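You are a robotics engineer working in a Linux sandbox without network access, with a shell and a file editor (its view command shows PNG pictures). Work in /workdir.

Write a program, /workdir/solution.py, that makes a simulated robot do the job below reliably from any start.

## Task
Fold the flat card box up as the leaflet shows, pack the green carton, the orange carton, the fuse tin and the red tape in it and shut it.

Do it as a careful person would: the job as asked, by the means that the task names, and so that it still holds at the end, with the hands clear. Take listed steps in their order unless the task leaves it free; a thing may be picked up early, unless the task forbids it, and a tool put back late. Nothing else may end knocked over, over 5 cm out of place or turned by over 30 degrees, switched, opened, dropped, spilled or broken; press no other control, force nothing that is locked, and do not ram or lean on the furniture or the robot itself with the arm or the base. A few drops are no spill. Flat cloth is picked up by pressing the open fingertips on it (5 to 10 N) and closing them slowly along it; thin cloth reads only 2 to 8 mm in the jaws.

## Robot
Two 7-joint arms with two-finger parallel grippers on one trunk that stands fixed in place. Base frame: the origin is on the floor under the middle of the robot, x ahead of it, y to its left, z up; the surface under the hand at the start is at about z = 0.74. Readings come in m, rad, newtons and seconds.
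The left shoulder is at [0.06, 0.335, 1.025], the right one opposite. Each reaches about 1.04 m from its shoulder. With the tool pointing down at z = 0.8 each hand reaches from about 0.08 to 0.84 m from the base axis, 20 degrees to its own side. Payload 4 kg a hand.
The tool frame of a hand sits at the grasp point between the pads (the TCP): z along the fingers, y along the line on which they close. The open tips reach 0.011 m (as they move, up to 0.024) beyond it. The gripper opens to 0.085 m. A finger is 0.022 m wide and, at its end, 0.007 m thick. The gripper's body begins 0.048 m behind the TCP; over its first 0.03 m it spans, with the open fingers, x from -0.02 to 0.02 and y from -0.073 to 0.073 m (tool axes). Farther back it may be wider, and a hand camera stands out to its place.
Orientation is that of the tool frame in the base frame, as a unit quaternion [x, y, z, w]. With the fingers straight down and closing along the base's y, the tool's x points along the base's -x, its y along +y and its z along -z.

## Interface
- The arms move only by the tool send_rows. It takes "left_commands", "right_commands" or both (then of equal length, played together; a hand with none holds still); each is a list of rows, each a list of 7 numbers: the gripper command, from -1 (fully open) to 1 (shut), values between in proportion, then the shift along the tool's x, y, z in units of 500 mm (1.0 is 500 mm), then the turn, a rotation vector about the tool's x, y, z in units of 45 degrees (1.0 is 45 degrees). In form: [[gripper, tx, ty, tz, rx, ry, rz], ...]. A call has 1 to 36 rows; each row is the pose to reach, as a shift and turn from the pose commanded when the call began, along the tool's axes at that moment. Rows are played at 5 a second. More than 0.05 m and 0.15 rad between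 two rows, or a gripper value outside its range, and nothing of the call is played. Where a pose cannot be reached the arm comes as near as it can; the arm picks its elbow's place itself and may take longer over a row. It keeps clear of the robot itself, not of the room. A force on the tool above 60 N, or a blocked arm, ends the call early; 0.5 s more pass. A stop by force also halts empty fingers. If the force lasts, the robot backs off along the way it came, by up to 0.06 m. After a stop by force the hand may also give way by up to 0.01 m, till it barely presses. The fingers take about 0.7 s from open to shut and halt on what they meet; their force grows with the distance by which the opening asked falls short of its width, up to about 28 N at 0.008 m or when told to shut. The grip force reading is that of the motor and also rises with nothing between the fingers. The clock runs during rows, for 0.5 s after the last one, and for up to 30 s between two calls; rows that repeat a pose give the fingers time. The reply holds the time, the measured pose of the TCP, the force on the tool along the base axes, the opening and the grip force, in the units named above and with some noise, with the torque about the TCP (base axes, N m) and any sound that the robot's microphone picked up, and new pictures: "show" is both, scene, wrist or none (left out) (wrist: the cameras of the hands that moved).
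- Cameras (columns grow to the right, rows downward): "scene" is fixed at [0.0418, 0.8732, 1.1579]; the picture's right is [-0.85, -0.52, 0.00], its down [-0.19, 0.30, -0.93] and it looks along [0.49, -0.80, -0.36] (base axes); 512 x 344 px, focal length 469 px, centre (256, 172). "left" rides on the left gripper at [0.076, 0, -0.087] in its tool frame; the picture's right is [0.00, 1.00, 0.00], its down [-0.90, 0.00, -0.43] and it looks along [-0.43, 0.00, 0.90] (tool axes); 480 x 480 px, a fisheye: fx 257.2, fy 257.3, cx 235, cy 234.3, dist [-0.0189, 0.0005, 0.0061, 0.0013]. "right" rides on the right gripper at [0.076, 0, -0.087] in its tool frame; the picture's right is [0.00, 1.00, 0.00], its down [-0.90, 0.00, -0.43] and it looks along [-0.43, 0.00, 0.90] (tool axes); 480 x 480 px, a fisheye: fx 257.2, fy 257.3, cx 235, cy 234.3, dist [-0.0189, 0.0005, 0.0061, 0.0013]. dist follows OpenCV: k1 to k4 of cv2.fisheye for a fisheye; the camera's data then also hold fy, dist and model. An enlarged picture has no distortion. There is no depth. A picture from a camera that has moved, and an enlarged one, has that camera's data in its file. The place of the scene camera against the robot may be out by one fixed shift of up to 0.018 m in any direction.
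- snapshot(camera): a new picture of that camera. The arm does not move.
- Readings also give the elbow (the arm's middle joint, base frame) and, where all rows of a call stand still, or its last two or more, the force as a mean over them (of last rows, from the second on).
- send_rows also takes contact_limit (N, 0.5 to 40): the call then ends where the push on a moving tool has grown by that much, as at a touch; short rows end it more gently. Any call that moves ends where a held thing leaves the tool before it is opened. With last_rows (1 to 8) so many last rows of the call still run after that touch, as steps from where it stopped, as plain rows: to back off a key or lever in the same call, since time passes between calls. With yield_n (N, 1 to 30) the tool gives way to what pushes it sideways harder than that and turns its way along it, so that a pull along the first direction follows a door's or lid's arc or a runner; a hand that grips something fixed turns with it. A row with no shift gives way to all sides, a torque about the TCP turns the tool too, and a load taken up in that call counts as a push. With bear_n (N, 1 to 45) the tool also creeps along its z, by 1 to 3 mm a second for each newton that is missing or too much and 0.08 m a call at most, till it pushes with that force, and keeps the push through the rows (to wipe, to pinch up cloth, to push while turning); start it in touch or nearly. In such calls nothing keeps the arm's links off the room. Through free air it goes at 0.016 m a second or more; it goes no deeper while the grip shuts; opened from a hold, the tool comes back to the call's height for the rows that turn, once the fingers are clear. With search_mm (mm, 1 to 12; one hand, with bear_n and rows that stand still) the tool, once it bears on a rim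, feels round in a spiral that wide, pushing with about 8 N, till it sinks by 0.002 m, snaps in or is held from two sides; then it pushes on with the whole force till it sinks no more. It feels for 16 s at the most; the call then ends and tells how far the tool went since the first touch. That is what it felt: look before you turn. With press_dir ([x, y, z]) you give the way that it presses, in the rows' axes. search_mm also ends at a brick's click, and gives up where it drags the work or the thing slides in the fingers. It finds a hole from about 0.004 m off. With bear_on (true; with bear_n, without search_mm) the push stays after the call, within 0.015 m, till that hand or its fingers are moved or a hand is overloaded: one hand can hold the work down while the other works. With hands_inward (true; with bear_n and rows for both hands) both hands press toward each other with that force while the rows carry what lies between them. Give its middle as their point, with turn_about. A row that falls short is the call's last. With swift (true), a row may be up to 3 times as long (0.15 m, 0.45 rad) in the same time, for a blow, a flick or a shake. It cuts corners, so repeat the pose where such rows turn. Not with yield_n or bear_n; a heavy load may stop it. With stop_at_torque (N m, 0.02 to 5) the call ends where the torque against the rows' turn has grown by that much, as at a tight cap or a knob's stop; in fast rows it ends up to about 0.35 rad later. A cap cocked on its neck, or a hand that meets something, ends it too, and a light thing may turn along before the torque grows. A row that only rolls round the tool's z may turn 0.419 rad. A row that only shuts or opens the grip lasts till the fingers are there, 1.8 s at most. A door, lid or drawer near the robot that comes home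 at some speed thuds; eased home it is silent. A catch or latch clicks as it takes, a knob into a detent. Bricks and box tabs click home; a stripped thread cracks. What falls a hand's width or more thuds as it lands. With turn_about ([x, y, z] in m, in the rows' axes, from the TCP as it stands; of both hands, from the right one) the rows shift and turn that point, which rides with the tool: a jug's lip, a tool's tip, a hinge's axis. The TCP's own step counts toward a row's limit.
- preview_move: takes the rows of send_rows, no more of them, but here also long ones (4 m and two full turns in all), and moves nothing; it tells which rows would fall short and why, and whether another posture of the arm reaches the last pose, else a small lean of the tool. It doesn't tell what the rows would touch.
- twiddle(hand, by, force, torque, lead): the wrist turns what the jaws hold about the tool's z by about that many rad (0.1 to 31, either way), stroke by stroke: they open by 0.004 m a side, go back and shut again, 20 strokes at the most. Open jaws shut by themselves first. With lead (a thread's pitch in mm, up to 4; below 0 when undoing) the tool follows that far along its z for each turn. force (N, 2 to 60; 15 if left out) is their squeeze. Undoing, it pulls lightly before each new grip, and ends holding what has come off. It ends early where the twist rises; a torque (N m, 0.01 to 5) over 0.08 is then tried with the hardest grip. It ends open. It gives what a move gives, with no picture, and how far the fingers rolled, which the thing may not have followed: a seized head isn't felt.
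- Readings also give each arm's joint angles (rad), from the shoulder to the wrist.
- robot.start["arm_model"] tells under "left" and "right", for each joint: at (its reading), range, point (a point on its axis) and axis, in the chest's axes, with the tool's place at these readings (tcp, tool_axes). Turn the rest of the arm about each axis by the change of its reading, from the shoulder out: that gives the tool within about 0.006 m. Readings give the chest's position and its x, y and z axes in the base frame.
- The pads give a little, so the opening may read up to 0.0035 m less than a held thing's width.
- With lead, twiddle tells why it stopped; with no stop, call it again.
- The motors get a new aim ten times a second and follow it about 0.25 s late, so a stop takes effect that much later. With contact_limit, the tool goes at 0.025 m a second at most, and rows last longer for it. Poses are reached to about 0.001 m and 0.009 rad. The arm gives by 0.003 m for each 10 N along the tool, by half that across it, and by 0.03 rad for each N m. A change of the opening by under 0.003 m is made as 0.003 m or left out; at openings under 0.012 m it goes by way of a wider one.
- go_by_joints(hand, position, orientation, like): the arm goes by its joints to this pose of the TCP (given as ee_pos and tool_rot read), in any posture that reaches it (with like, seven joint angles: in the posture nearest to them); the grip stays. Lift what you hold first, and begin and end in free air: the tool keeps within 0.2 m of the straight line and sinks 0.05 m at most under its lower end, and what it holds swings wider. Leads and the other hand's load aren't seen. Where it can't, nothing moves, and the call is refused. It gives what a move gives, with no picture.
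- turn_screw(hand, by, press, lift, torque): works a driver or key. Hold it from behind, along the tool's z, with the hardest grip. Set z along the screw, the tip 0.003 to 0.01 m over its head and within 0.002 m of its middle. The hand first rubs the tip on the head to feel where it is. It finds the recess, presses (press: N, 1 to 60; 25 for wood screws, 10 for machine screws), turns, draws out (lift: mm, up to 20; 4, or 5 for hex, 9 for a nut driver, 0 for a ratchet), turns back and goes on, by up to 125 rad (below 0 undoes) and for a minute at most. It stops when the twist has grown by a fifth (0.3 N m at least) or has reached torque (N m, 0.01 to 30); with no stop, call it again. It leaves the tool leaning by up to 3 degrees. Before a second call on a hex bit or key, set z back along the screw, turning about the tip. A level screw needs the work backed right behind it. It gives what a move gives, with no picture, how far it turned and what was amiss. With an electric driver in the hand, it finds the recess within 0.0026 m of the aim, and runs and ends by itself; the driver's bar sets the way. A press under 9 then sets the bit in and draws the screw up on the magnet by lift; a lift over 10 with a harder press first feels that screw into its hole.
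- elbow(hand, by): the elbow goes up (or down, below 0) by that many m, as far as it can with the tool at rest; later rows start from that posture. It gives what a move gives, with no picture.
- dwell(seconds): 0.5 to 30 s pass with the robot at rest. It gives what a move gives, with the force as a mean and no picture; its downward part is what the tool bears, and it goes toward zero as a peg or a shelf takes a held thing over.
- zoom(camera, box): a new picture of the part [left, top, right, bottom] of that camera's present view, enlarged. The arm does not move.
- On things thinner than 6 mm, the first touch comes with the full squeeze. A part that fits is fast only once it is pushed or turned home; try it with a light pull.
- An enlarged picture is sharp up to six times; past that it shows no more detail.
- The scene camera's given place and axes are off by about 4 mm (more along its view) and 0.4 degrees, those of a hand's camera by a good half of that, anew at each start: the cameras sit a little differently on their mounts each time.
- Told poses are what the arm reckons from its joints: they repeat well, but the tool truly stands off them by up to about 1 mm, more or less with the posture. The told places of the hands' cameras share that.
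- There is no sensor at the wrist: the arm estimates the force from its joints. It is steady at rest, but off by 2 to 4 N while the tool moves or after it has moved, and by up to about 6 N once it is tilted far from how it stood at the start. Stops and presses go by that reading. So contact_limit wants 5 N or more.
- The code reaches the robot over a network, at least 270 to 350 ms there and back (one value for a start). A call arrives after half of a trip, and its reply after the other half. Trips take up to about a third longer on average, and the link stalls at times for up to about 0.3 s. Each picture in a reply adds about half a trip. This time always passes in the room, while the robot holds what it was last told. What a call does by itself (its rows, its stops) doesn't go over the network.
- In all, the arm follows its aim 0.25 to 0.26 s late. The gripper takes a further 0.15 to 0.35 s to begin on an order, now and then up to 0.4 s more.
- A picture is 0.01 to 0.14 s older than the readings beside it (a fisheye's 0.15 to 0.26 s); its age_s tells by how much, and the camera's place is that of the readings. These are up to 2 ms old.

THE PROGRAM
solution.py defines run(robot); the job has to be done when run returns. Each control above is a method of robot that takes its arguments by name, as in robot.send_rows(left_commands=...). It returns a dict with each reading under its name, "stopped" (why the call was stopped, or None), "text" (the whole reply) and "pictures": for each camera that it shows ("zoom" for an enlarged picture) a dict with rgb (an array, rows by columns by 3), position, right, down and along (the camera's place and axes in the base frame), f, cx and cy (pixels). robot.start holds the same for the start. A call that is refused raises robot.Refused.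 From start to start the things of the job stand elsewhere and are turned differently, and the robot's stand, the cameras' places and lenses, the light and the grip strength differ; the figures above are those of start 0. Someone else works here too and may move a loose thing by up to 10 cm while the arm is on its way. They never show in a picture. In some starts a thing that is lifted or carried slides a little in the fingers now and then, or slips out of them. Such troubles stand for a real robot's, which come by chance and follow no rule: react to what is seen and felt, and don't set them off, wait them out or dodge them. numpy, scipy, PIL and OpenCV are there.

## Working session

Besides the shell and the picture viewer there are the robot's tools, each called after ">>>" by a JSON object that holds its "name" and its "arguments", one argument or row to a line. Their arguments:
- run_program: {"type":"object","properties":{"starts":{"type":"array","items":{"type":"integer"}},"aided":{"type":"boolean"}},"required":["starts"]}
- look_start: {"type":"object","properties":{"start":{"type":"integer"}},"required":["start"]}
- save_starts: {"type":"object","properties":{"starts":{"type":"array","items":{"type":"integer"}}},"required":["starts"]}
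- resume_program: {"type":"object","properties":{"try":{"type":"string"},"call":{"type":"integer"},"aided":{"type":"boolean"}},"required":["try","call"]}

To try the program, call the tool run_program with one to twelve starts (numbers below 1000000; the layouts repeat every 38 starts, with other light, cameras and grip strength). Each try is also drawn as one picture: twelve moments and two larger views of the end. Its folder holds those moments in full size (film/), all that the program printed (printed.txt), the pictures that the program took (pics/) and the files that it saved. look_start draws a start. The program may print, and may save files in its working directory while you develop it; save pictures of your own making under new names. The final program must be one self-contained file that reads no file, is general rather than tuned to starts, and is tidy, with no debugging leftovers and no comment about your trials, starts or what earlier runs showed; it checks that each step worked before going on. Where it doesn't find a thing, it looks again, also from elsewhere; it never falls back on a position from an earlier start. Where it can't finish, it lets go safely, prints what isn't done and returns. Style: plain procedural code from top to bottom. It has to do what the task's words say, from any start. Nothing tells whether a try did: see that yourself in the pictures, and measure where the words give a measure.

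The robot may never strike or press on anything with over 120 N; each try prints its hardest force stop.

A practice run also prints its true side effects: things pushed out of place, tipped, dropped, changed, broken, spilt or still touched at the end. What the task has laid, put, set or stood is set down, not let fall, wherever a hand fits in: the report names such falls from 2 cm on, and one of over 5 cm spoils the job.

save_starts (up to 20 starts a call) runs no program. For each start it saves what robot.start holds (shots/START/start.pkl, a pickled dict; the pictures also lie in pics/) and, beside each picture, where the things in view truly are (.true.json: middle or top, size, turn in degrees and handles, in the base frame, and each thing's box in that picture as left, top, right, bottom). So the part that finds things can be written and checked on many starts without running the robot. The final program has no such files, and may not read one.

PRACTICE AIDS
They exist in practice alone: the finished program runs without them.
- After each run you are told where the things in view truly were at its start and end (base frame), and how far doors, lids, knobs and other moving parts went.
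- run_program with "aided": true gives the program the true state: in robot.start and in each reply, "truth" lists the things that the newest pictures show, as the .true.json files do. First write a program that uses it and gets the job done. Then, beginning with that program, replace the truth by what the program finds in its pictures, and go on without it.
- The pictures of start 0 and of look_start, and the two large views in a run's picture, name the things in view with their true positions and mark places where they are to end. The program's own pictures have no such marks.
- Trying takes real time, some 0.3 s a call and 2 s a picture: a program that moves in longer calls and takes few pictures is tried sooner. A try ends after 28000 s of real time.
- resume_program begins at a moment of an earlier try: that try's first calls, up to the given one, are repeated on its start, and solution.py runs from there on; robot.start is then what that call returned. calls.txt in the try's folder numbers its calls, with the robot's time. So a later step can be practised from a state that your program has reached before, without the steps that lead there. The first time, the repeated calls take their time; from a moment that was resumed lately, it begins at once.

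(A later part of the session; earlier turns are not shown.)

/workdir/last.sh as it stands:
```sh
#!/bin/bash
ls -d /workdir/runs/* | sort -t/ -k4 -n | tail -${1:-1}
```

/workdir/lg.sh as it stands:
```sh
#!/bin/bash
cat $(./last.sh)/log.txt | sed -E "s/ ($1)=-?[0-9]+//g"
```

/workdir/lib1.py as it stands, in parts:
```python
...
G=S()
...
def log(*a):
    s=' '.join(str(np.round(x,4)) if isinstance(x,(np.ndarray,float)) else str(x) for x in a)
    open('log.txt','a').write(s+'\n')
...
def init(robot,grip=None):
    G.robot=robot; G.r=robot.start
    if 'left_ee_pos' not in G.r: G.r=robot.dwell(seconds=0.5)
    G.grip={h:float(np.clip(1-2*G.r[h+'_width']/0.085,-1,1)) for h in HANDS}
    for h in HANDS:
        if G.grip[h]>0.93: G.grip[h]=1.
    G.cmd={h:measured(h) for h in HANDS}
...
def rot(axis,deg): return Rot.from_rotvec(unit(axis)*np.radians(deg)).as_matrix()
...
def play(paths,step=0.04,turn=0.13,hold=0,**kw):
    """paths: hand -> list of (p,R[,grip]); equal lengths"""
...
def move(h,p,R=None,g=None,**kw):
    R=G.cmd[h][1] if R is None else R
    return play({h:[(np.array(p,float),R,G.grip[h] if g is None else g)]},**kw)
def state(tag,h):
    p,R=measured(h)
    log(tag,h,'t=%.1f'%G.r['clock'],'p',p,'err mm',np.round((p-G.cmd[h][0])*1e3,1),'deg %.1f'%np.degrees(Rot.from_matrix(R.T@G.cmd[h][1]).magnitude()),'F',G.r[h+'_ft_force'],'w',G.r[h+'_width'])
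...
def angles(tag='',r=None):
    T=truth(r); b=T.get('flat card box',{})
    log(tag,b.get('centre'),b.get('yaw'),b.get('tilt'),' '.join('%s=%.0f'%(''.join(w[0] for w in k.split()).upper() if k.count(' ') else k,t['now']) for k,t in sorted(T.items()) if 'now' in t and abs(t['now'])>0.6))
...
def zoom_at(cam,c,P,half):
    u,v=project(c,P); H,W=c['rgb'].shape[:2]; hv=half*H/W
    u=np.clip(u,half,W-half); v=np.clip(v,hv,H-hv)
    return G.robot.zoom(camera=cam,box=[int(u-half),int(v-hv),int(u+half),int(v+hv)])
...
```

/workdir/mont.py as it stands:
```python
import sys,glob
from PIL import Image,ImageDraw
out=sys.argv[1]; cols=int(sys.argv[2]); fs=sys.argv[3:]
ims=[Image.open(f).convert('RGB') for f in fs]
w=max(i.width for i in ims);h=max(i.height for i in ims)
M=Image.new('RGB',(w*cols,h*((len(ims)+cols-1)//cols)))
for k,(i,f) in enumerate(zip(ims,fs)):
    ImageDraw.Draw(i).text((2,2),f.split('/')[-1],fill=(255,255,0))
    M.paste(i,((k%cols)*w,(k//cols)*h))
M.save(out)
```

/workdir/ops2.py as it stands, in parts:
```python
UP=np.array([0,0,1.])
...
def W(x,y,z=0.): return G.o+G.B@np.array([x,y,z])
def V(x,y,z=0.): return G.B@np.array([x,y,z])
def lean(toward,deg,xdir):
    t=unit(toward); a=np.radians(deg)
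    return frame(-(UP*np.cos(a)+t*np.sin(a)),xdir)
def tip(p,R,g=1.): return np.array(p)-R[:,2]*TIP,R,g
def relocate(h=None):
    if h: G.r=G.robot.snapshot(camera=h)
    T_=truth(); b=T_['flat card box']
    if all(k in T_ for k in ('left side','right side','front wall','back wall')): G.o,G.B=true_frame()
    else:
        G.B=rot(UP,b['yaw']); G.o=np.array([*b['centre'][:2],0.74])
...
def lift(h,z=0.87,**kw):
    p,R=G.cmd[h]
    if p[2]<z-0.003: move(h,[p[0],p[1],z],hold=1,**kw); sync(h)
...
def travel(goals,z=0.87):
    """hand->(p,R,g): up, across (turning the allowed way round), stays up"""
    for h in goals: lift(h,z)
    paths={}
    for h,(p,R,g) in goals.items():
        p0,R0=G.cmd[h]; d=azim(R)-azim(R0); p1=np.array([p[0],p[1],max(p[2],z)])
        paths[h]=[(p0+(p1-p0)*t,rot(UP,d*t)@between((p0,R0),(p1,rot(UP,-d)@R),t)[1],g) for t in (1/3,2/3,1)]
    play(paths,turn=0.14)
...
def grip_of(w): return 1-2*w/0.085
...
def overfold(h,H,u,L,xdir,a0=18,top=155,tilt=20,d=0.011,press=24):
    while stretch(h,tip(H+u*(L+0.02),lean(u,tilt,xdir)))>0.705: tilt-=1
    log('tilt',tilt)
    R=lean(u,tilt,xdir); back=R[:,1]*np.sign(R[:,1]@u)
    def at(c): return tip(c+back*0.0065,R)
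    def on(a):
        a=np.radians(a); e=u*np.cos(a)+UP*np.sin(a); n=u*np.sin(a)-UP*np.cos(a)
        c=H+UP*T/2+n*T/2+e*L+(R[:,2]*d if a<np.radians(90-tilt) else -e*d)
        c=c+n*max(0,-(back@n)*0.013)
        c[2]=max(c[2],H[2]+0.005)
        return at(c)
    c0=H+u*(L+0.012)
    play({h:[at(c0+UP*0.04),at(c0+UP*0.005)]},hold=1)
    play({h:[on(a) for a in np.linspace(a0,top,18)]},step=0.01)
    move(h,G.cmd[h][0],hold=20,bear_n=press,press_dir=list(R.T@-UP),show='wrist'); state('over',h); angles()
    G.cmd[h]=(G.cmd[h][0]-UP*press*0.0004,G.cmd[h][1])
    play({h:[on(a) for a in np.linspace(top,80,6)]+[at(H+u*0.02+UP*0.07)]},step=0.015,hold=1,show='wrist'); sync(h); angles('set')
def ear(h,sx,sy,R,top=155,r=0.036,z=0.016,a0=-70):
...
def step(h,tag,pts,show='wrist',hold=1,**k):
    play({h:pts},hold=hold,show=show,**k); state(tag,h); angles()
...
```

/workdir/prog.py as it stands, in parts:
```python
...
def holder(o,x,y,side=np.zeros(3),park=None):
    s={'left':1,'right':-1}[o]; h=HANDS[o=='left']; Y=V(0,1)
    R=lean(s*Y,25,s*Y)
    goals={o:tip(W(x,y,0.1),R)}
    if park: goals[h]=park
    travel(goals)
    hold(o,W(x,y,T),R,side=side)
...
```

>>> {"name": "resume_program", "arguments": {
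  "try": "027_start8",
  "call": 181,
  "aided": true
}}

```text
start 8: the program ran to its end; ended at 564 s after 50 calls; force stops 0; side effects: none; picture: runs/030_start8/film.png
truly, at the start (base frame, m): flat card box middle [0.524, 0.063, 0.741], turned -93.0 degrees; green carton middle [0.407, -0.323, 0.765], turned -88.0 degrees; flat card box inside top [0.525, 0.063, 0.743], turned -93.0 degrees; orange carton middle [0.323, -0.325, 0.763], turned -88.0 degrees; fuse tin middle [0.404, -0.206, 0.761], turned -178.0 degrees; red tape middle [0.32, -0.208, 0.76], turned -178.0 degrees; flat card box inner wall middle [0.368, 0.07, 0.741], turned to 0.0 degrees (shut 90.0, open 0.0); flat card box wall top middle [0.393, 0.069, 0.741], turned to -0.0 degrees (shut 90.0, open 0.0); flat card box front wall middle [0.419, 0.068, 0.741], turned to -0.0 degrees (shut 90.0, open 0.0); flat card box right front ear middle [0.411, -0.051, 0.741], turned to -0.0 degrees (shut 90.0, open 0.0); small goods board middle [0.363, -0.262, 0.745], turned -178.0 degrees; flat card box left front ear middle [0.422, 0.187, 0.741], turned to -0.0 degrees (shut 90.0, open 0.0); flat card box right side middle [0.518, -0.056, 0.741], turned to 0.0 degrees (shut 90.0, open 0.0); flat card box left side middle [0.529, 0.182, 0.741], turned to 0.0 degrees (shut 90.0, open 0.0); flat card box back wall middle [0.628, 0.058, 0.741], turned to -0.0 degrees (shut 90.0, open 0.0); flat card box right back ear middle [0.622, -0.06, 0.741], turned to 0.0 degrees (shut 90.0, open 0.0)
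truly, at the end (base frame, m): flat card box middle [0.531, 0.044, 0.741], turned -10.0 degrees; green carton middle [0.407, -0.323, 0.765], turned -88.0 degrees; flat card box inside top [0.531, 0.046, 0.743], turned -10.0 degrees; orange carton middle [0.323, -0.325, 0.763], turned -88.0 degrees; fuse tin middle [0.404, -0.206, 0.761], turned -178.0 degrees; red tape middle [0.32, -0.208, 0.76], turned -178.0 degrees; flat card box lid flap middle [0.546, 0.127, 0.909], turned to 99.6 degrees (shut 90.0, open 0.0); flat card box wall top middle [0.517, -0.033, 0.786], turned to 92.0 degrees (shut 90.0, open 0.0); flat card box lid middle [0.551, 0.154, 0.839], turned to 69.5 degrees (shut 90.0, open 0.0); flat card box inner wall middle [0.518, -0.029, 0.764], turned to 87.1 degrees (shut 90.0, open 0.0); flat card box front wall middle [0.517, -0.036, 0.764], turned to 89.3 degrees (shut 90.0, open 0.0); flat card box right lid wing middle [0.635, 0.121, 0.839], turned to 99.2 degrees (shut 90.0, open 0.0); flat card box right front ear middle [0.585, -0.045, 0.764], turned to 89.6 degrees (shut 90.0, open 0.0); flat card box right side middle [0.626, 0.027, 0.764], turned to 89.3 degrees (shut 90.0, open 0.0); flat card box left lid wing middle [0.46, 0.152, 0.839], turned to 98.9 degrees (shut 90.0, open 0.0); flat card box right back ear middle [0.615, 0.103, 0.764], turned to 103.2 degrees (shut 90.0, open 0.0)
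truly, parts that move: flat card box inner wall turns from 90 (shut) to 0 (open) degrees: 0 at the start, 0 to 87.1 on the way, 87.1 at the end; flat card box wall top turns from 90 (shut) to 0 (open) degrees: -0 at the start, -0 to 93.9 on the way, 92 at the end; flat card box front wall turns from 90 (shut) to 0 (open) degrees: -0 at the start, -0 to 89.4 on the way, 89.3 at the end; flat card box right front ear turns from 90 (shut) to 0 (open) degrees: -0 at the start, -0 to 89.6 on the way, 89.6 at the end; flat card box left front ear turns from 90 (shut) to 0 (open) degrees: -0 at the start, -0 to 89.6 on the way, 89.6 at the end; flat card box right side turns from 90 (shut) to 0 (open) degrees: 0 at the start, 0 to 91 on the way, 89.3 at the end; flat card box left side turns from 90 (shut) to 0 (open) degrees: 0 at the start, 0 to 91 on the way, 89.3 at the end; flat card box back wall turns from 90 (shut) to 0 (open) degrees: -0 at the start, -0 to 56 on the way, 54.4 at the end
```

```bash
cd /workdir && ./lg.sh 'LS|RS|LFE|RFE|IW|WT|FW'
```

```text
hold right t=460.3 p [0.5189 0.0104 0.7686] err mm [0. 0. 0.] deg 0.0 F [-2.3, -0.7, 25.5] w 0.0
ear left t=471.2 p [0.5968 0.0967 0.7752] err mm [-2.6  0.6 -0.7] deg 0.3 F [-4.0, 2.5, 3.9] w 0.0
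 [0.519, 0.048, 0.741] 0.0 0 LBE=80 RBE=172 RLW=99
set [0.519, 0.048, 0.741] 0.0 0 LBE=80 RBE=93 RLW=99
ear left t=484.1 p [0.4417 0.0973 0.7752] err mm [ 3.1  1.2 -0.7] deg 0.4 F [5.9, 2.2, -1.2] w 0.0
 [0.519, 0.048, 0.741] 0.0 0 LBE=172 LLW=99 RBE=93
set [0.519, 0.048, 0.741] 0.0 0 LBE=92 LLW=99 RBE=93
pinch left t=495.6 p [0.5196 0.3214 0.7791] err mm [ 0.6 -0.5 -0.8] deg 0.3 F [1.2, -0.5, -1.0] w 0.0032
lift left t=499.7 p [0.5194 0.274  0.8747] err mm [ 0.4  0.4 -1.1] deg 0.2 F [1.4, 1.5, -2.6] w 0.0032
 [0.519, 0.048, 0.741] 0.0 0 LLW=99 lid=12 LF=93 RBE=93 RLW=99
down left t=502.3 p [0.5197 0.3099 0.8181] err mm [ 0.7 -0.3 -0.7] deg 0.4 F [1.8, 0.6, -0.3] w 0.0032
 [0.519, 0.048, 0.741] 0.0 0 LLW=99 lid=3 LF=97 RBE=93 RLW=99
set left t=506.0 p [0.5197 0.2882 0.8742] err mm [ 0.7 -0.5 -0.6] deg 0.3 F [1.1, 1.8, -1.5] w 0.04
 [0.519, 0.048, 0.741] 0.0 0 LBE=92 lid=-1 LF=98 RBE=93
arc35 left t=515.0 p [0.5201 0.3082 0.8582] err mm [1.1 5.3 1.6] deg 0.6 F [0.8, 8.7, 3.7] w 0.0
 [0.519, 0.047, 0.741] -1.0 0 LLW=99 lid=34 LF=103 RBE=93 RLW=99
arc60 left t=518.4 p [0.519  0.24   0.9135] err mm [ 0.  -0.5 -1. ] deg 0.2 F [1.5, -1.5, -0.6] w 0.0
 [0.519, 0.047, 0.741] -1.0 0 LBE=92 LLW=99 lid=49 LF=100 RBE=93 RLW=99
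arc94 left t=521.8 p [0.5189 0.1378 0.9375] err mm [-0.1 -0.1 -1.5] deg 0.1 F [4.5, 1.5, -0.3] w 0.0
 [0.519, 0.047, 0.741] -1.0 0 LLW=99 lid=60 LF=100 RBE=93 RLW=99
rel left t=525.0 p [0.5191 0.3329 0.8557] err mm [ 0.1  0.  -0.9] deg 0.2 F [1.8, -1.1, -1.2] w 0.0
 [0.519, 0.047, 0.741] -1.0 0 BW=10 LBE=92 lid=26 LF=100 RBE=93
stop right t=530.6 p [ 0.4892 -0.057   0.7785] err mm [ 0.2 -0.4 -1.2] deg 0.1 F [-0.9, 0.6, -1.1] w 0.0
up left t=534.8 p [0.5394 0.1484 0.9398] err mm [ 0.4 -0.5 -1.1] deg 0.3 F [3.6, 2.0, -0.1] w 0.0
 [0.522, 0.048, 0.744] -5.0 2 BW=40 LLW=99 lid=60 LF=100 RLW=99
lid30 left t=537.9 p [0.5399 0.0833 0.9194] err mm [0.9 0.3 0.1] deg 0.4 F [3.0, 2.0, 1.4] w 0.0
 [0.526, 0.045, 0.743] -8.0 1 BW=50 LLW=99 lid=74 LF=100 RBE=132 RLW=100
lid55 left t=541.1 p [0.5394 0.0437 0.8774] err mm [ 0.4 -0.2 -1.7] deg 0.3 F [1.0, 1.5, 0.3] w 0.0
 [0.53, 0.044, 0.742] -10.0 0 BW=56 LLW=106 lid=92 LF=100 RBE=163 RLW=107
lid72 left t=543.5 p [0.5396 0.0294 0.8446] err mm [ 0.6 -0.3 -1.6] deg 0.3 F [0.4, 0.5, 0.9] w 0.0
 [0.531, 0.044, 0.741] -10.0 0 BW=54 LLW=106 lid=108 LF=100 RBE=170 RLW=107
lid82 left t=545.9 p [0.5394 0.0249 0.829 ] err mm [ 0.4 -1.3  1.9] deg 0.2 F [-0.3, -0.7, 4.5] w 0.0
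 [0.531, 0.044, 0.741] -10.0 0 LLW=114 lid=114 LF=100 RBE=172 RLW=114
lid90 left t=548.3 p [0.5392 0.0232 0.822 ] err mm [ 0.2 -2.3 10.3] deg 0.6 F [-4.9, 0.3, 18.9] w 0.0
 [0.531, 0.044, 0.741] -10.0 0 LLW=132 lid=116 LF=100 RBE=172 RLW=132
press left t=551.8 p [0.5392 0.0228 0.8218] err mm [0. 0. 0.] deg 0.0 F [-2.5, -1.6, 10.2] w 0.0
 [0.531, 0.044, 0.741] -10.0 0 LLW=132 lid=115 LF=100 RBE=172 RLW=132
set [0.531, 0.044, 0.741] -10.0 0 LLW=99 lid=70 LF=100 RLW=99
later [0.531, 0.044, 0.741] -10.0 0 LLW=99 lid=70 LF=100 RBE=103 RLW=99
```

```bash
cd /workdir
cat > p_exp.py <<'EOF'
def dirn(a): return V(0,1)*np.cos(np.radians(a))+UP*np.sin(np.radians(a))
def lid_tip(bw,lid,tilt,d,x=0.):
    u=V(0,1); H=W(x,0.0815,T/2)
    R=lean(u,tilt,u); back=R[:,0]
    a=bw+lid; e=dirn(a); n=dirn(a-90)
    c=H+dirn(bw)*0.0445+e*0.152+n*T/2-dirn(max(a,90-tilt))*d
    c=c+n*max(0,-(back@n)*0.022)
    return tip(c+back*0.011,R)
def raise_back(h):
    X,u=V(1,0),V(0,1); H=W(0,0.0815,T/2)
    def at(a,g,up=0.):
        Q=rot(X,a); R=rot(u,9)@lean(u,25,u)
        c=-X*0.0925+u*0.14+rot(u,9)@UP*0.014-R[:,2]*up
        return tip(H+Q@c,Q@R,g)
    o=grip_of(0.035)
    travel({h:at(0,o,0.06)})
    play({h:[at(0,o,0.05),at(0,o)]}); play({h:[at(0,1.)]},hold=3); state('pinch',h)
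    step(h,'lift',[at(a,1.) for a in np.linspace(0,50,10)],step=0.015,show='both')
    step(h,'down',[at(a,1.) for a in np.linspace(50,22,4)],step=0.015,show='both')
    play({h:[at(22,o)]},hold=3); step(h,'set',[at(22,o,0.06)],show='both')
    s=lid_tip(12,0,45,0.025); out=lambda p,d,z:(p[0]+u*d+UP*z,)+p[1:]
    travel({h:out(s,0.05,0.)},0.93); play({h:[out(s,0.05,0.),s,lid_tip(20,0,45,0.045)]})
    for a0,a1 in ((20,45),(45,70),(70,93)):
        step(h,'arc%d'%a1,[lid_tip(a,0,45,0.045-0.02*(a-20)/70) for a in np.linspace(a0,a1,8)],step=0.012,show='both')
    step(h,'rel',[lid_tip(a,0,45,0.025) for a in np.linspace(90,35,8)]+[out(lid_tip(35,0,45,0.025),0.03,0)],step=0.03,show='both')
def shut_lid(h,o):
    X,u=V(1,0),V(0,1)
    R=lean(-u,35,-u); c=W(0,-0.0815-T/2-0.010,0.02)
    travel({o:tip(c-u*0.01,R)}); play({o:[tip(c-u*0.01,R),tip(c,R)]},hold=1); state('stop',o)
    on=lambda b,l: lid_tip(b,l,45-20*l/90,0.055-0.015*(b-35)/55-0.018*l/90)
    play({h:[on(35,0)]})
    step(h,'up',[on(b,0) for b in np.linspace(35,90,10)],step=0.025,show='both')
    for l0,l1 in ((0,30),(30,55),(55,72),(72,82),(82,90)):
        step(h,'lid%d'%l1,[on(90,l) for l in np.linspace(l0,l1,5)],step=0.012,show='both')
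    move(h,G.cmd[h][0],hold=10,bear_n=10,press_dir=list(G.cmd[h][1].T@-UP),show='both'); state('press',h); angles()
    lift(h,0.9,show='both'); angles('set')
    move(o,G.cmd[o][0]-u*0.02); lift(o,0.9)
    G.r=G.robot.dwell(seconds=5); G.r=G.robot.snapshot(camera='scene'); angles('later')
def run(robot):
    init(robot); relocate('left'); sc=G.robot.snapshot(camera='scene')['pictures']['scene']
    try:
        raise_back('left')
        shut_lid('left','right')
        zoom_at('scene',sc,W(0,0,0.02),90)
    except Stop as e: log('STOP',e)
EOF
cat lib1.py ops2.py prog.py p_exp.py > solution.py; grep -n . runs/030_start8/calls.txt | sed -n '190,202p'
```

```text
190:190 461.7 s send_rows
191:191 464.9 s send_rows
192:192 466.2 s send_rows
193:193 471.2 s send_rows
194:194 474.3 s send_rows
195:195 475.7 s send_rows
196:196 477.8 s send_rows
197:197 479.1 s send_rows
198:198 484.1 s send_rows
199:199 487.0 s send_rows
200:200 488.5 s send_rows
201:201 491.8 s send_rows
202:202 493.4 s send_rows
```

>>> {"name": "resume_program", "arguments": {
  "try": "030_start8",
  "call": 200,
  "aided": true
}}

```text
start 8: the program ran to its end; ended at 566 s after 33 calls; force stops 0; side effects: spares lid is still touched; picture: runs/031_start8/film.png
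truly, at the start (base frame, m): flat card box middle [0.524, 0.063, 0.741], turned -93.0 degrees; green carton middle [0.407, -0.323, 0.765], turned -88.0 degrees; flat card box inside top [0.525, 0.063, 0.743], turned -93.0 degrees; orange carton middle [0.323, -0.325, 0.763], turned -88.0 degrees; fuse tin middle [0.404, -0.206, 0.761], turned -178.0 degrees; red tape middle [0.32, -0.208, 0.76], turned -178.0 degrees; flat card box inner wall middle [0.368, 0.07, 0.741], turned to 0.0 degrees (shut 90.0, open 0.0); flat card box wall top middle [0.393, 0.069, 0.741], turned to -0.0 degrees (shut 90.0, open 0.0); flat card box front wall middle [0.419, 0.068, 0.741], turned to -0.0 degrees (shut 90.0, open 0.0); flat card box right front ear middle [0.411, -0.051, 0.741], turned to -0.0 degrees (shut 90.0, open 0.0); small goods board middle [0.363, -0.262, 0.745], turned -178.0 degrees; flat card box left front ear middle [0.422, 0.187, 0.741], turned to -0.0 degrees (shut 90.0, open 0.0); flat card box right side middle [0.518, -0.056, 0.741], turned to 0.0 degrees (shut 90.0, open 0.0); flat card box left side middle [0.529, 0.182, 0.741], turned to 0.0 degrees (shut 90.0, open 0.0); flat card box back wall middle [0.628, 0.058, 0.741], turned to -0.0 degrees (shut 90.0, open 0.0); flat card box right back ear middle [0.622, -0.06, 0.741], turned to 0.0 degrees (shut 90.0, open 0.0)
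truly, at the end (base frame, m): flat card box middle [0.517, 0.048, 0.741], turned -1.0 degrees; green carton middle [0.407, -0.323, 0.765], turned -88.0 degrees; flat card box inside top [0.517, 0.049, 0.743], turned -1.0 degrees; orange carton middle [0.323, -0.325, 0.763], turned -88.0 degrees; fuse tin middle [0.404, -0.206, 0.761], turned -178.0 degrees; red tape middle [0.32, -0.208, 0.76], turned -178.0 degrees; flat card box lid flap middle [0.516, 0.001, 0.855], turned to 99.5 degrees (shut 90.0, open 0.0); flat card box lid middle [0.517, 0.072, 0.829], turned to 64.0 degrees (shut 90.0, open 0.0); flat card box wall top middle [0.516, -0.031, 0.786], turned to 93.9 degrees (shut 90.0, open 0.0); flat card box right lid wing middle [0.606, 0.059, 0.816], turned to 99.1 degrees (shut 90.0, open 0.0); flat card box left lid wing middle [0.427, 0.061, 0.816], turned to 98.7 degrees (shut 90.0, open 0.0); flat card box inner wall middle [0.516, -0.027, 0.764], turned to 85.2 degrees (shut 90.0, open 0.0); flat card box front wall middle [0.516, -0.034, 0.764], turned to 89.4 degrees (shut 90.0, open 0.0); flat card box right side middle [0.613, 0.046, 0.764], turned to 89.6 degrees (shut 90.0, open 0.0); flat card box left side middle [0.42, 0.049, 0.764], turned to 89.6 degrees (shut 90.0, open 0.0); flat card box back wall middle [0.518, 0.132, 0.764], turned to 82.1 degrees (shut 90.0, open 0.0)
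truly, parts that move: flat card box inner wall turns from 90 (shut) to 0 (open) degrees: 0 at the start, 0 to 85.2 on the way, 85.2 at the end; flat card box wall top turns from 90 (shut) to 0 (open) degrees: -0 at the start, -0 to 93.9 on the way, 93.9 at the end; flat card box front wall turns from 90 (shut) to 0 (open) degrees: -0 at the start, -0 to 89.4 on the way, 89.4 at the end; flat card box right front ear turns from 90 (shut) to 0 (open) degrees: -0 at the start, -0 to 89.6 on the way, 89.6 at the end; flat card box left front ear turns from 90 (shut) to 0 (open) degrees: -0 at the start, -0 to 89.6 on the way, 89.6 at the end; flat card box right side turns from 90 (shut) to 0 (open) degrees: 0 at the start, 0 to 91 on the way, 89.6 at the end; flat card box left side turns from 90 (shut) to 0 (open) degrees: 0 at the start, 0 to 91 on the way, 89.6 at the end; flat card box back wall turns from 90 (shut) to 0 (open) degrees: -0 at the start, -0 to 90.7 on the way, 82.1 at the end
```

```bash
cd /workdir && ./lg.sh 'LS|RS|LFE|RFE|IW|WT|FW'
```

```text
pinch left t=495.7 p [0.4344 0.2797 0.7764] err mm [ 0.  -0.2 -0.3] deg 0.1 F [1.5, 0.0, 1.0] w 0.0028
lift left t=498.7 p [0.4338 0.2    0.879 ] err mm [ 0.1  0.8 -0.1] deg 0.3 F [1.2, 2.4, -6.0] w 0.0028
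 [0.519, 0.048, 0.742] 0.0 0 BW=49 LBE=92 LLW=99 lid=2 LF=100 RBE=93 RLW=99
down left t=501.5 p [0.4345 0.2561 0.8315] err mm [0.3 0.4 1.2] deg 0.3 F [1.8, 0.0, -0.9] w 0.0028
 [0.519, 0.048, 0.741] 0.0 0 BW=23 LBE=92 LLW=99 lid=-1 LF=100 RBE=93 RLW=99
set left t=506.2 p [0.4424 0.2599 0.8892] err mm [-0.3  0.9 -0.4] deg 0.2 F [2.7, 0.2, -0.2] w 0.0349
 [0.519, 0.048, 0.741] 0.0 0 LBE=92 LLW=99 lid=-2 LF=100 RBE=93
arc45 left t=517.9 p [0.5217 0.2672 0.8609] err mm [ 0.5  0.3 -0.9] deg 0.1 F [0.0, 1.0, -1.9] w 0.0
 [0.519, 0.047, 0.741] 0.0 0 BW=40 LBE=92 LLW=99 lid=7 LF=100 RBE=93 RLW=99
arc70 left t=520.9 p [0.5213 0.2129 0.9059] err mm [0.6 1.2 0. ] deg 0.2 F [1.8, 0.5, 0.6] w 0.0
 [0.519, 0.047, 0.741] 0.0 0 BW=63 LBE=92 LLW=99 lid=10 LF=100 RBE=93 RLW=99
arc93 left t=523.9 p [0.5208 0.1473 0.9228] err mm [0.7 1.2 0.1] deg 0.2 F [1.6, 0.9, -1.1] w 0.0
 [0.519, 0.047, 0.741] 0.0 0 BW=86 LBE=92 LLW=99 lid=9 LF=100 RBE=93 RLW=99
rel left t=527.1 p [0.5218 0.3284 0.8432] err mm [ 0.1  0.6 -1.3] deg 0.1 F [2.9, -0.1, -0.9] w 0.0
 [0.519, 0.047, 0.741] 0.0 0 BW=34 LBE=92 LLW=99 LF=100 RBE=93 RLW=99
stop right t=532.4 p [ 0.5179 -0.0586  0.7798] err mm [-0.4  0.5  0.1] deg 0.2 F [0.2, 0.6, -0.7] w 0.0
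up left t=536.8 p [0.521 0.156 0.907] err mm [ 0.8  0.9 -0. ] deg 0.2 F [2.3, 1.0, -1.0] w 0.0
 [0.517, 0.049, 0.748] -1.0 5 BW=81 LBE=92 LLW=99 lid=6 LF=100 RBE=93 RLW=99
lid30 left t=540.0 p [0.5202 0.0958 0.9007] err mm [ 0.5  1.1 -0. ] deg 0.3 F [1.7, 0.7, 0.0] w 0.0
 [0.517, 0.05, 0.751] -1.0 7 BW=91 LBE=92 LLW=99 lid=25 LF=100 RBE=93 RLW=99
lid55 left t=543.2 p [0.5203 0.0522 0.8712] err mm [ 1.   0.9 -0.5] deg 0.3 F [0.4, 0.2, 0.2] w 0.0
 [0.518, 0.05, 0.749] -1.0 5 BW=91 LBE=92 LLW=99 lid=55 LF=100 RBE=93 RLW=99
lid72 left t=545.6 p [0.5203 0.0322 0.8451] err mm [ 1.2  0.4 -0.7] deg 0.3 F [-0.3, -0.2, -0.2] w 0.0
 [0.517, 0.047, 0.741] -1.0 0 BW=91 LBE=92 LLW=99 lid=72 LF=100 RBE=93 RLW=99
lid82 left t=548.0 p [0.5202 0.0247 0.8277] err mm [ 1.2  1.  -0.8] deg 0.3 F [1.7, 2.1, 0.9] w 0.0
 [0.517, 0.047, 0.741] -1.0 0 BW=91 LBE=92 LLW=99 lid=82 LF=100 RBE=93 RLW=99
lid90 left t=550.4 p [0.5194 0.0197 0.8131] err mm [ 0.4  0.6 -0.5] deg 0.5 F [2.4, 0.3, 1.6] w 0.0
 [0.517, 0.047, 0.741] -1.0 0 BW=91 LLW=99 lid=90 LF=100 RBE=93 RLW=99
press left t=553.8 p [0.5195 0.0199 0.8086] err mm [0. 0. 0.] deg 0.0 F [-1.7, 0.1, 11.1] w 0.0
 [0.517, 0.047, 0.741] -1.0 0 BW=91 LLW=99 lid=92 LF=100 RLW=99
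set [0.517, 0.048, 0.741] -1.0 0 BW=82 LBE=89 LLW=99 lid=64 LF=100 RBE=89 RLW=99
later [0.517, 0.048, 0.741] -1.0 0 BW=82 LBE=89 LLW=99 lid=64 LF=100 RBE=89 RLW=99
```

```bash
cd /workdir
python3 - <<'EOF'
s=open('p_exp.py').read()
open('ops2.py','a').write(s[:s.index('def shut_lid(')])
s=open('ops2.py').read()
s=s.replace("    move(h,G.cmd[h][0],hold=20,bear_n=press,press_dir=list(R.T@-UP),show='wrist'); state('over',h); angles()","    if press: move(h,G.cmd[h][0],hold=20,bear_n=press,press_dir=list(R.T@-UP),show='wrist'); state('over',h); angles()")
s=s.replace("np.linspace(top,80,6)]+[at(H+u*0.02+UP*0.07)]","np.linspace(top,80 if press else 40,6)]+[at(H+u*(0.02 if press else 0.04)+UP*0.07)]")
open('ops2.py','w').write(s)
EOF
cat > p_exp.py <<'EOF'
def flap_tip(al,f,push,q=0.023,tilt=25):
    X,u=V(1,0),V(0,1); R=lean(-u,tilt,X); fwd=R[:,1]*np.sign(R[:,1]@u)
    c=W(0,0.0815,0.0459)+dirn(180-al)*0.152+dirn(180-al+f)*q+dirn(90-al+f)*(T/2-push)
    return tip(c-fwd*0.0065,R)
def shut_lid(h,o):
    X,u=V(1,0),V(0,1)
    R=lean(-u,35,X); c=W(0,-0.0815-T/2-0.006,0.02)
    travel({o:tip(c-u*0.01,R)}); play({o:[tip(c-u*0.01,R),tip(c,R)]},hold=1); state('stop',o)
    on=lambda b,l: lid_tip(b,l,45-10*l/90,0.075-0.015*(b-35)/55-0.012*l/90)
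    play({h:[lid_tip(25,0,45,0.03),on(35,0)]})
    step(h,'up',[on(b,0) for b in np.linspace(35,90,10)],step=0.025,show='both')
    for l0,l1 in ((0,30),(30,55)):
        step(h,'lid%d'%l1,[on(90,l) for l in np.linspace(l0,l1,5)],step=0.012,show='both')
    p=G.cmd[o][0]
    play({o:[(p-u*0.06,R),(p-u*0.06+UP*0.1,R)]})
    step(h,'lid68',[on(90,l) for l in np.linspace(55,68,3)],step=0.012,show='both')
    step(o,'take',[flap_tip(22,50,-0.03),flap_tip(22,50,0),flap_tip(21,56,0.001)],step=0.015,show='both')
    p,Rl=G.cmd[h]; Rb=lean(u,25,u); b=W(0,0.0815+T/2+0.010,0.034)
    play({h:[(p+UP*0.03+u*0.02,Rl),tip(b+u*0.03+UP*0.06,Rb),tip(b+u*0.03,Rb)]})
    step(h,'back',[tip(b,Rb)],step=0.01,show='both')
    step(o,'fold',[flap_tip(21-2*t,56+47*t,0.001+0.007*t) for t in np.linspace(0,1,8)],step=0.006,show='both'); state('',h)
    step(o,'tuck',[flap_tip(19-8*t,103,0.008) for t in np.linspace(0,1,6)],step=0.006,show='both')
    step(o,'free',[flap_tip(11,103,-0.012)],step=0.006,show='both')
    Rp=lean(-u,10,X); c=W(0,-0.055,0.05)
    play({o:[tip(c-u*0.035+UP*0.05,Rp),tip(c+UP*0.045,Rp)]})
    step(o,'down',[tip(c,Rp)],step=0.008,show='both')
    move(o,G.cmd[o][0],hold=10,bear_n=10,press_dir=list(Rp.T@-UP),show='both'); state('press',o); angles()
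    lift(o,0.9,show='both'); angles('set')
    move(h,G.cmd[h][0]+u*0.03); lift(h,0.9,show='both'); angles('set')
    G.r=G.robot.dwell(seconds=10); G.r=G.robot.snapshot(camera='scene'); angles('later')
def run(robot):
    init(robot); relocate('left'); sc=G.robot.snapshot(camera='scene')['pictures']['scene']
    X,Y=V(1,0),V(0,1)
    try:
        overfold('left',W(0,0.278),Y,0.037,X,tilt=20,top=97,press=0)
        lift('left')
        holder('right',0,-0.03)
        for sx in (1,-1): ear('left',sx,1,lean(V(0,1),5,V(0,1)),top=174,z=0.012,a0=55)
        raise_back('left')
        shut_lid('left','right')
        zoom_at('scene',sc,W(0,0,0.02),90)
    except Stop as e: log('STOP',e)
EOF
cat lib1.py ops2.py prog.py p_exp.py > solution.py; sed -n '174,181p' runs/027_start8/calls.txt
```

```text
174 424.8 s send_rows
175 427.4 s send_rows
176 430.5 s send_rows
177 432.9 s send_rows
178 434.9 s send_rows
179 439.6 s send_rows
180 444.7 s send_rows
181 448.0 s send_rows
```

>>> {"name": "resume_program", "arguments": {
  "try": "027_start8",
  "call": 177,
  "aided": true
}}

```text
start 8: the program ran to its end; ended at 582 s after 60 calls; force stops 0; side effects: none; picture: runs/032_start8/film.png
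truly, at the start (base frame, m): flat card box middle [0.524, 0.063, 0.741], turned -93.0 degrees; green carton middle [0.407, -0.323, 0.765], turned -88.0 degrees; flat card box inside top [0.525, 0.063, 0.743], turned -93.0 degrees; orange carton middle [0.323, -0.325, 0.763], turned -88.0 degrees; fuse tin middle [0.404, -0.206, 0.761], turned -178.0 degrees; red tape middle [0.32, -0.208, 0.76], turned -178.0 degrees; flat card box inner wall middle [0.368, 0.07, 0.741], turned to 0.0 degrees (shut 90.0, open 0.0); flat card box wall top middle [0.393, 0.069, 0.741], turned to -0.0 degrees (shut 90.0, open 0.0); flat card box front wall middle [0.419, 0.068, 0.741], turned to -0.0 degrees (shut 90.0, open 0.0); flat card box right front ear middle [0.411, -0.051, 0.741], turned to -0.0 degrees (shut 90.0, open 0.0); small goods board middle [0.363, -0.262, 0.745], turned -178.0 degrees; flat card box left front ear middle [0.422, 0.187, 0.741], turned to -0.0 degrees (shut 90.0, open 0.0); flat card box right side middle [0.518, -0.056, 0.741], turned to 0.0 degrees (shut 90.0, open 0.0); flat card box left side middle [0.529, 0.182, 0.741], turned to 0.0 degrees (shut 90.0, open 0.0); flat card box back wall middle [0.628, 0.058, 0.741], turned to -0.0 degrees (shut 90.0, open 0.0); flat card box right back ear middle [0.622, -0.06, 0.741], turned to 0.0 degrees (shut 90.0, open 0.0)
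truly, at the end (base frame, m): flat card box middle [0.516, 0.047, 0.741], turned 0.0 degrees; green carton middle [0.407, -0.323, 0.765], turned -88.0 degrees; flat card box inside top [0.516, 0.049, 0.743], turned 0.0 degrees; orange carton middle [0.323, -0.325, 0.763], turned -88.0 degrees; fuse tin middle [0.404, -0.206, 0.761], turned -178.0 degrees; red tape middle [0.32, -0.208, 0.76], turned -178.0 degrees; flat card box wall top middle [0.516, -0.031, 0.786], turned to 93.9 degrees (shut 90.0, open 0.0); flat card box lid middle [0.516, 0.054, 0.783], turned to 95.1 degrees (shut 90.0, open 0.0); flat card box inner wall middle [0.516, -0.027, 0.764], turned to 85.2 degrees (shut 90.0, open 0.0); flat card box front wall middle [0.516, -0.035, 0.764], turned to 89.4 degrees (shut 90.0, open 0.0); flat card box lid flap middle [0.516, -0.023, 0.762], turned to 84.5 degrees (shut 90.0, open 0.0); flat card box back wall middle [0.516, 0.13, 0.764], turned to 87.4 degrees (shut 90.0, open 0.0); flat card box right back ear middle [0.587, 0.126, 0.764], turned to 89.4 degrees (shut 90.0, open 0.0); flat card box left back ear middle [0.445, 0.126, 0.764], turned to 89.4 degrees (shut 90.0, open 0.0); flat card box right lid wing middle [0.605, 0.052, 0.766], turned to 98.4 degrees (shut 90.0, open 0.0); flat card box left lid wing middle [0.426, 0.052, 0.766], turned to 98.1 degrees (shut 90.0, open 0.0)
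truly, parts that move: flat card box inner wall turns from 90 (shut) to 0 (open) degrees: 0 at the start, 0 to 98.3 on the way, 85.2 at the end; flat card box wall top turns from 90 (shut) to 0 (open) degrees: -0 at the start, -0 to 94.3 on the way, 93.9 at the end; flat card box front wall turns from 90 (shut) to 0 (open) degrees: -0 at the start, -0 to 90.6 on the way, 89.4 at the end; flat card box right front ear turns from 90 (shut) to 0 (open) degrees: -0 at the start, -0 to 89.6 on the way, 89.6 at the end; flat card box left front ear turns from 90 (shut) to 0 (open) degrees: -0 at the start, -0 to -0 on the way, -0 at the end; flat card box right side turns from 90 (shut) to 0 (open) degrees: 0 at the start, 0 to 91 on the way, 89.6 at the end; flat card box left side turns from 90 (shut) to 0 (open) degrees: 0 at the start, 0 to 91.1 on the way, 89.9 at the end; flat card box back wall turns from 90 (shut) to 0 (open) degrees: -0 at the start, -0.1 to 90.7 on the way, 87.4 at the end
```

```bash
cd /workdir && ./lg.sh 'LS|RS|LFE|RFE|IW|WT|FW|LBE|RBE|LLW|RLW' | tail -42
```

```text
pinch left t=489.5 p [0.4327 0.2819 0.7768] err mm [0.6 0.3 0.1] deg 0.5 F [4.7, 0.2, -0.1] w 0.0028
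lift left t=492.5 p [0.4322 0.2017 0.8795] err mm [0.1 0.7 0.4] deg 0.6 F [-0.9, 3.0, -2.5] w 0.0028
 [0.519, 0.049, 0.741] 0.0 0 lid=5 LF=48
down left t=495.4 p [0.4324 0.2582 0.8314] err mm [0.3 0.7 1.1] deg 0.2 F [0.3, 3.8, 1.4] w 0.0028
 [0.519, 0.048, 0.741] 0.0 0 lid=1 LF=48
set left t=499.5 p [0.4408 0.2621 0.8895] err mm [ 0.2  1.2 -0.1] deg 0.3 F [0.8, 1.0, -0.3] w 0.0349
 [0.519, 0.049, 0.741] 0.0 0 LF=48
arc45 left t=510.4 p [0.5191 0.2711 0.8613] err mm [ 0.1  1.7 -0.5] deg 0.3 F [0.3, 1.1, -2.0] w 0.0
 [0.519, 0.049, 0.741] 0.0 0 lid=7 LF=48
arc70 left t=513.5 p [0.5195 0.2165 0.9057] err mm [ 0.5  2.3 -0.2] deg 0.3 F [2.1, 1.0, -1.0] w 0.0
 [0.519, 0.049, 0.741] 0.0 0 BW=62 lid=10 LF=48
arc93 left t=516.4 p [0.5196 0.1504 0.9231] err mm [0.6 1.8 0.4] deg 0.3 F [1.8, 0.1, 1.3] w 0.0
 [0.519, 0.049, 0.741] 0.0 0 BW=85 lid=10 LF=48
rel left t=520.4 p [0.5191 0.3309 0.8446] err mm [0.1 0.6 0.1] deg 0.3 F [2.0, -0.4, -1.1] w 0.0
 [0.519, 0.049, 0.741] 0.0 0 BW=33 LF=48
stop right t=528.3 p [ 0.5185 -0.053   0.7795] err mm [-0.5 -0.4 -0.2] deg 0.4 F [0.0, 0.3, -0.5] w 0.0
up left t=532.8 p [0.5199 0.1585 0.8874] err mm [0.9 0.9 0.4] deg 0.2 F [0.9, 2.2, -1.9] w 0.0
 [0.518, 0.052, 0.748] -1.0 5 BW=82 lid=6 LF=48
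lid30 left t=536.0 p [0.5196 0.1097 0.8807] err mm [0.6 0.9 0.4] deg 0.3 F [2.3, 2.3, 1.4] w 0.0
 [0.518, 0.052, 0.751] -1.0 6 BW=91 lid=26 LF=48
lid55 left t=538.4 p [0.5195 0.0763 0.8573] err mm [0.5 0.9 0.4] deg 0.4 F [1.1, 1.7, -0.7] w 0.0
 [0.517, 0.049, 0.741] 0.0 0 BW=91 lid=54 LF=48
lid68 left t=542.3 p [0.5197 0.0646 0.8433] err mm [0.7 0.8 0.5] deg 0.3 F [1.1, 1.5, 1.5] w 0.0
 [0.516, 0.045, 0.741] 0.0 0 BW=91 lid=66
take right t=545.1 p [ 0.5189 -0.0464  0.847 ] err mm [-0.1 -0.9  0.5] deg 0.1 F [0.0, 0.4, 1.2] w 0.0
 [0.516, 0.054, 0.741] 0.0 0 BW=91 lid=69 LF=50
back left t=549.3 p [0.5201 0.1541 0.7958] err mm [1.1 1.1 0. ] deg 0.2 F [1.3, 2.4, -1.2] w 0.0
 [0.516, 0.051, 0.741] 0.0 0 BW=91 lid=69 LF=55
fold right t=552.3 p [ 0.5199 -0.0281  0.8319] err mm [ 0.9 -4.1  1.1] deg 0.2 F [-0.2, -4.3, 1.8] w 0.0
 [0.517, 0.052, 0.741] 0.0 0 BW=85 lid=75 LF=102
 left t=552.3 p [0.5204 0.1578 0.7955] err mm [ 1.4  4.8 -0.3] deg 0.4 F [1.7, 5.1, 0.7] w 0.0
tuck right t=554.9 p [ 0.5193 -0.0304  0.8111] err mm [ 0.3 -4.1 -0.1] deg 0.1 F [-0.6, -6.9, 1.6] w 0.0
 [0.517, 0.052, 0.741] 0.0 0 BW=86 lid=82 LF=106
free right t=557.1 p [ 0.5188 -0.0472  0.811 ] err mm [-0.2 -0.9  0.5] deg 0.1 F [-0.7, 0.6, 0.0] w 0.0
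 [0.516, 0.047, 0.741] 0.0 0 BW=86 lid=82 LF=91
down right t=561.4 p [ 0.519  -0.0094  0.8138] err mm [ 0.  -0.2  0.2] deg 0.4 F [1.3, 0.3, -0.1] w 0.0
 [0.516, 0.047, 0.741] 0.0 0 BW=87 lid=92 LF=87
press right t=564.8 p [ 0.5186 -0.0096  0.8053] err mm [0. 0. 0.] deg 0.0 F [-1.7, -1.2, 9.9] w 0.0
 [0.516, 0.047, 0.741] 0.0 0 BW=87 lid=95 LF=84
set [0.516, 0.047, 0.741] 0.0 0 BW=87 lid=95 LF=84
set [0.516, 0.047, 0.741] 0.0 0 BW=87 lid=95 LF=84
later [0.516, 0.047, 0.741] 0.0 0 BW=87 lid=95 LF=84
```

```bash
cd /workdir
cp p_exp.py p_shut.py; python3 mont.py m.png 2 $(ls runs/032_start8/pics/*zoom.png | tail -1) $(ls runs/032_start8/pics/*scene.png | tail -7 | head -3)
```

```text
(no output)
```

View /workdir/m.png

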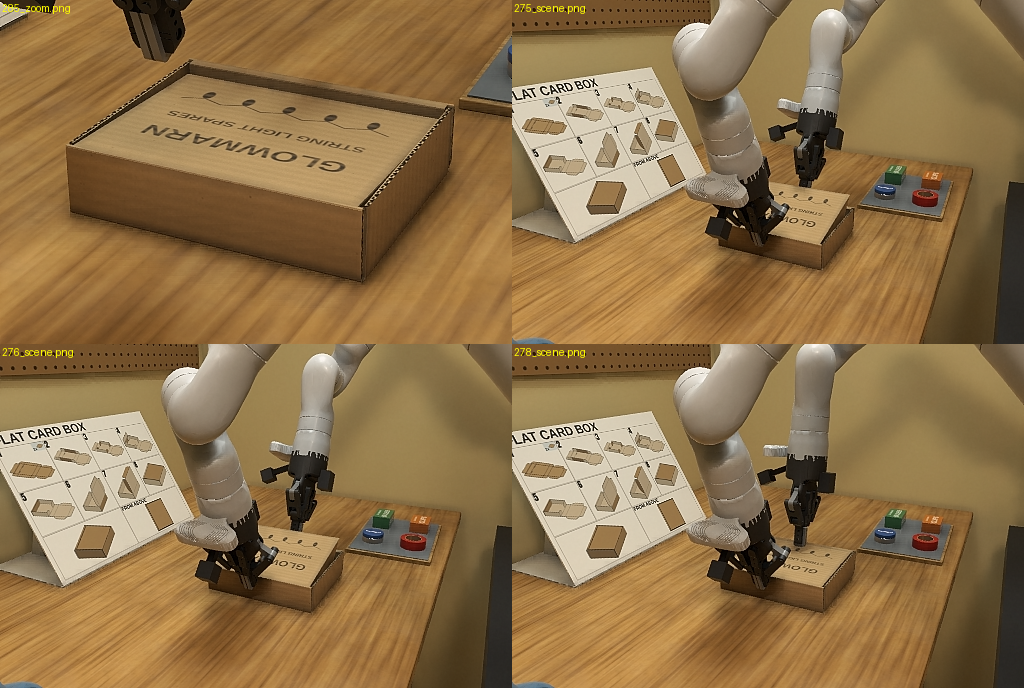

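```bash
cd /workdir && grep -E "drag" runs/024_start8/log.txt | head -18; python3 - <<'EOF'
import json,glob
zs=set()
for s in range(38):
    for f in glob.glob(f'shots/{s}/pics/*left.true.json')+glob.glob(f'shots/{s}/*left.true.json'):
        d=json.load(open(f)); d=d if isinstance(d,list) else d.get('things',d)
        for t in d:
            if t['name']=='flat card box': zs.add(t['centre'][2])
print(zs)
EOF
ls shots/0 shots/0/pics; python3 mont.py m.png 4 $(for s in 1 2 5 13 17 22 29 35; do ls shots/$s/pics/*left.png; done)
```

```text
drag left t=14.0 p [0.4746 0.251  0.7663] err mm [0. 0. 0.] deg 0.0 F [8.8, -1.0, 13.9] w 0.0
drag right t=14.0 p [0.5704 0.0063 0.7676] err mm [0. 0. 0.] deg 0.0 F [-2.3, -2.8, 8.4] w 0.0
dragged [0.516, 0.118, 0.742] -61.0 0 
drag left t=25.3 p [0.4578 0.2257 0.7663] err mm [0. 0. 0.] deg 0.0 F [6.4, 3.0, 11.4] w 0.0
drag right t=25.3 p [ 0.585  -0.0055  0.7675] err mm [0. 0. 0.] deg 0.0 F [-2.8, -1.4, 7.9] w 0.0
dragged [0.505, 0.103, 0.742] -19.0 0 
drag left t=36.1 p [0.5055 0.2401 0.7666] err mm [0. 0. 0.] deg 0.0 F [9.1, -0.8, 12.9] w 0.0
drag right t=36.1 p [ 0.5387 -0.0188  0.7676] err mm [0. 0. 0.] deg 0.0 F [-4.4, -0.7, 10.1] w 0.0
dragged [0.509, 0.106, 0.742] -11.0 0 
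drag left t=48.0 p [0.5136 0.2408 0.7664] err mm [0. 0. 0.] deg 0.0 F [7.3, 1.5, 12.4] w 0.0
drag right t=48.0 p [ 0.5296 -0.0207  0.7675] err mm [0. 0. 0.] deg 0.0 F [-5.1, 0.0, 11.4] w 0.0
dragged [0.509, 0.107, 0.742] -8.0 0 
drag left t=58.9 p [0.516  0.2402 0.7665] err mm [0. 0. 0.] deg 0.0 F [8.1, -1.3, 12.6] w 0.0
drag right t=58.9 p [ 0.5253 -0.0214  0.7674] err mm [0. 0. 0.] deg 0.0 F [-4.7, 0.1, 11.0] w 0.0
dragged [0.508, 0.108, 0.742] -8.0 0 
drag left t=69.7 p [0.5152 0.2418 0.7664] err mm [0. 0. 0.] deg 0.0 F [5.7, -0.5, 11.6] w 0.0
drag right t=69.7 p [ 0.5253 -0.0208  0.7676] err mm [0. 0. 0.] deg 0.0 F [-6.0, 1.3, 10.9] w 0.0
dragged [0.508, 0.107, 0.742] -7.0 0 
{0.741}
shots/0:
pics
start.pkl

shots/0/pics:
000_left.json
000_left.png
000_left.true.json
000_right.json
000_right.png
000_right.true.json
000_scene.json
000_scene.png
000_scene.true.json
```

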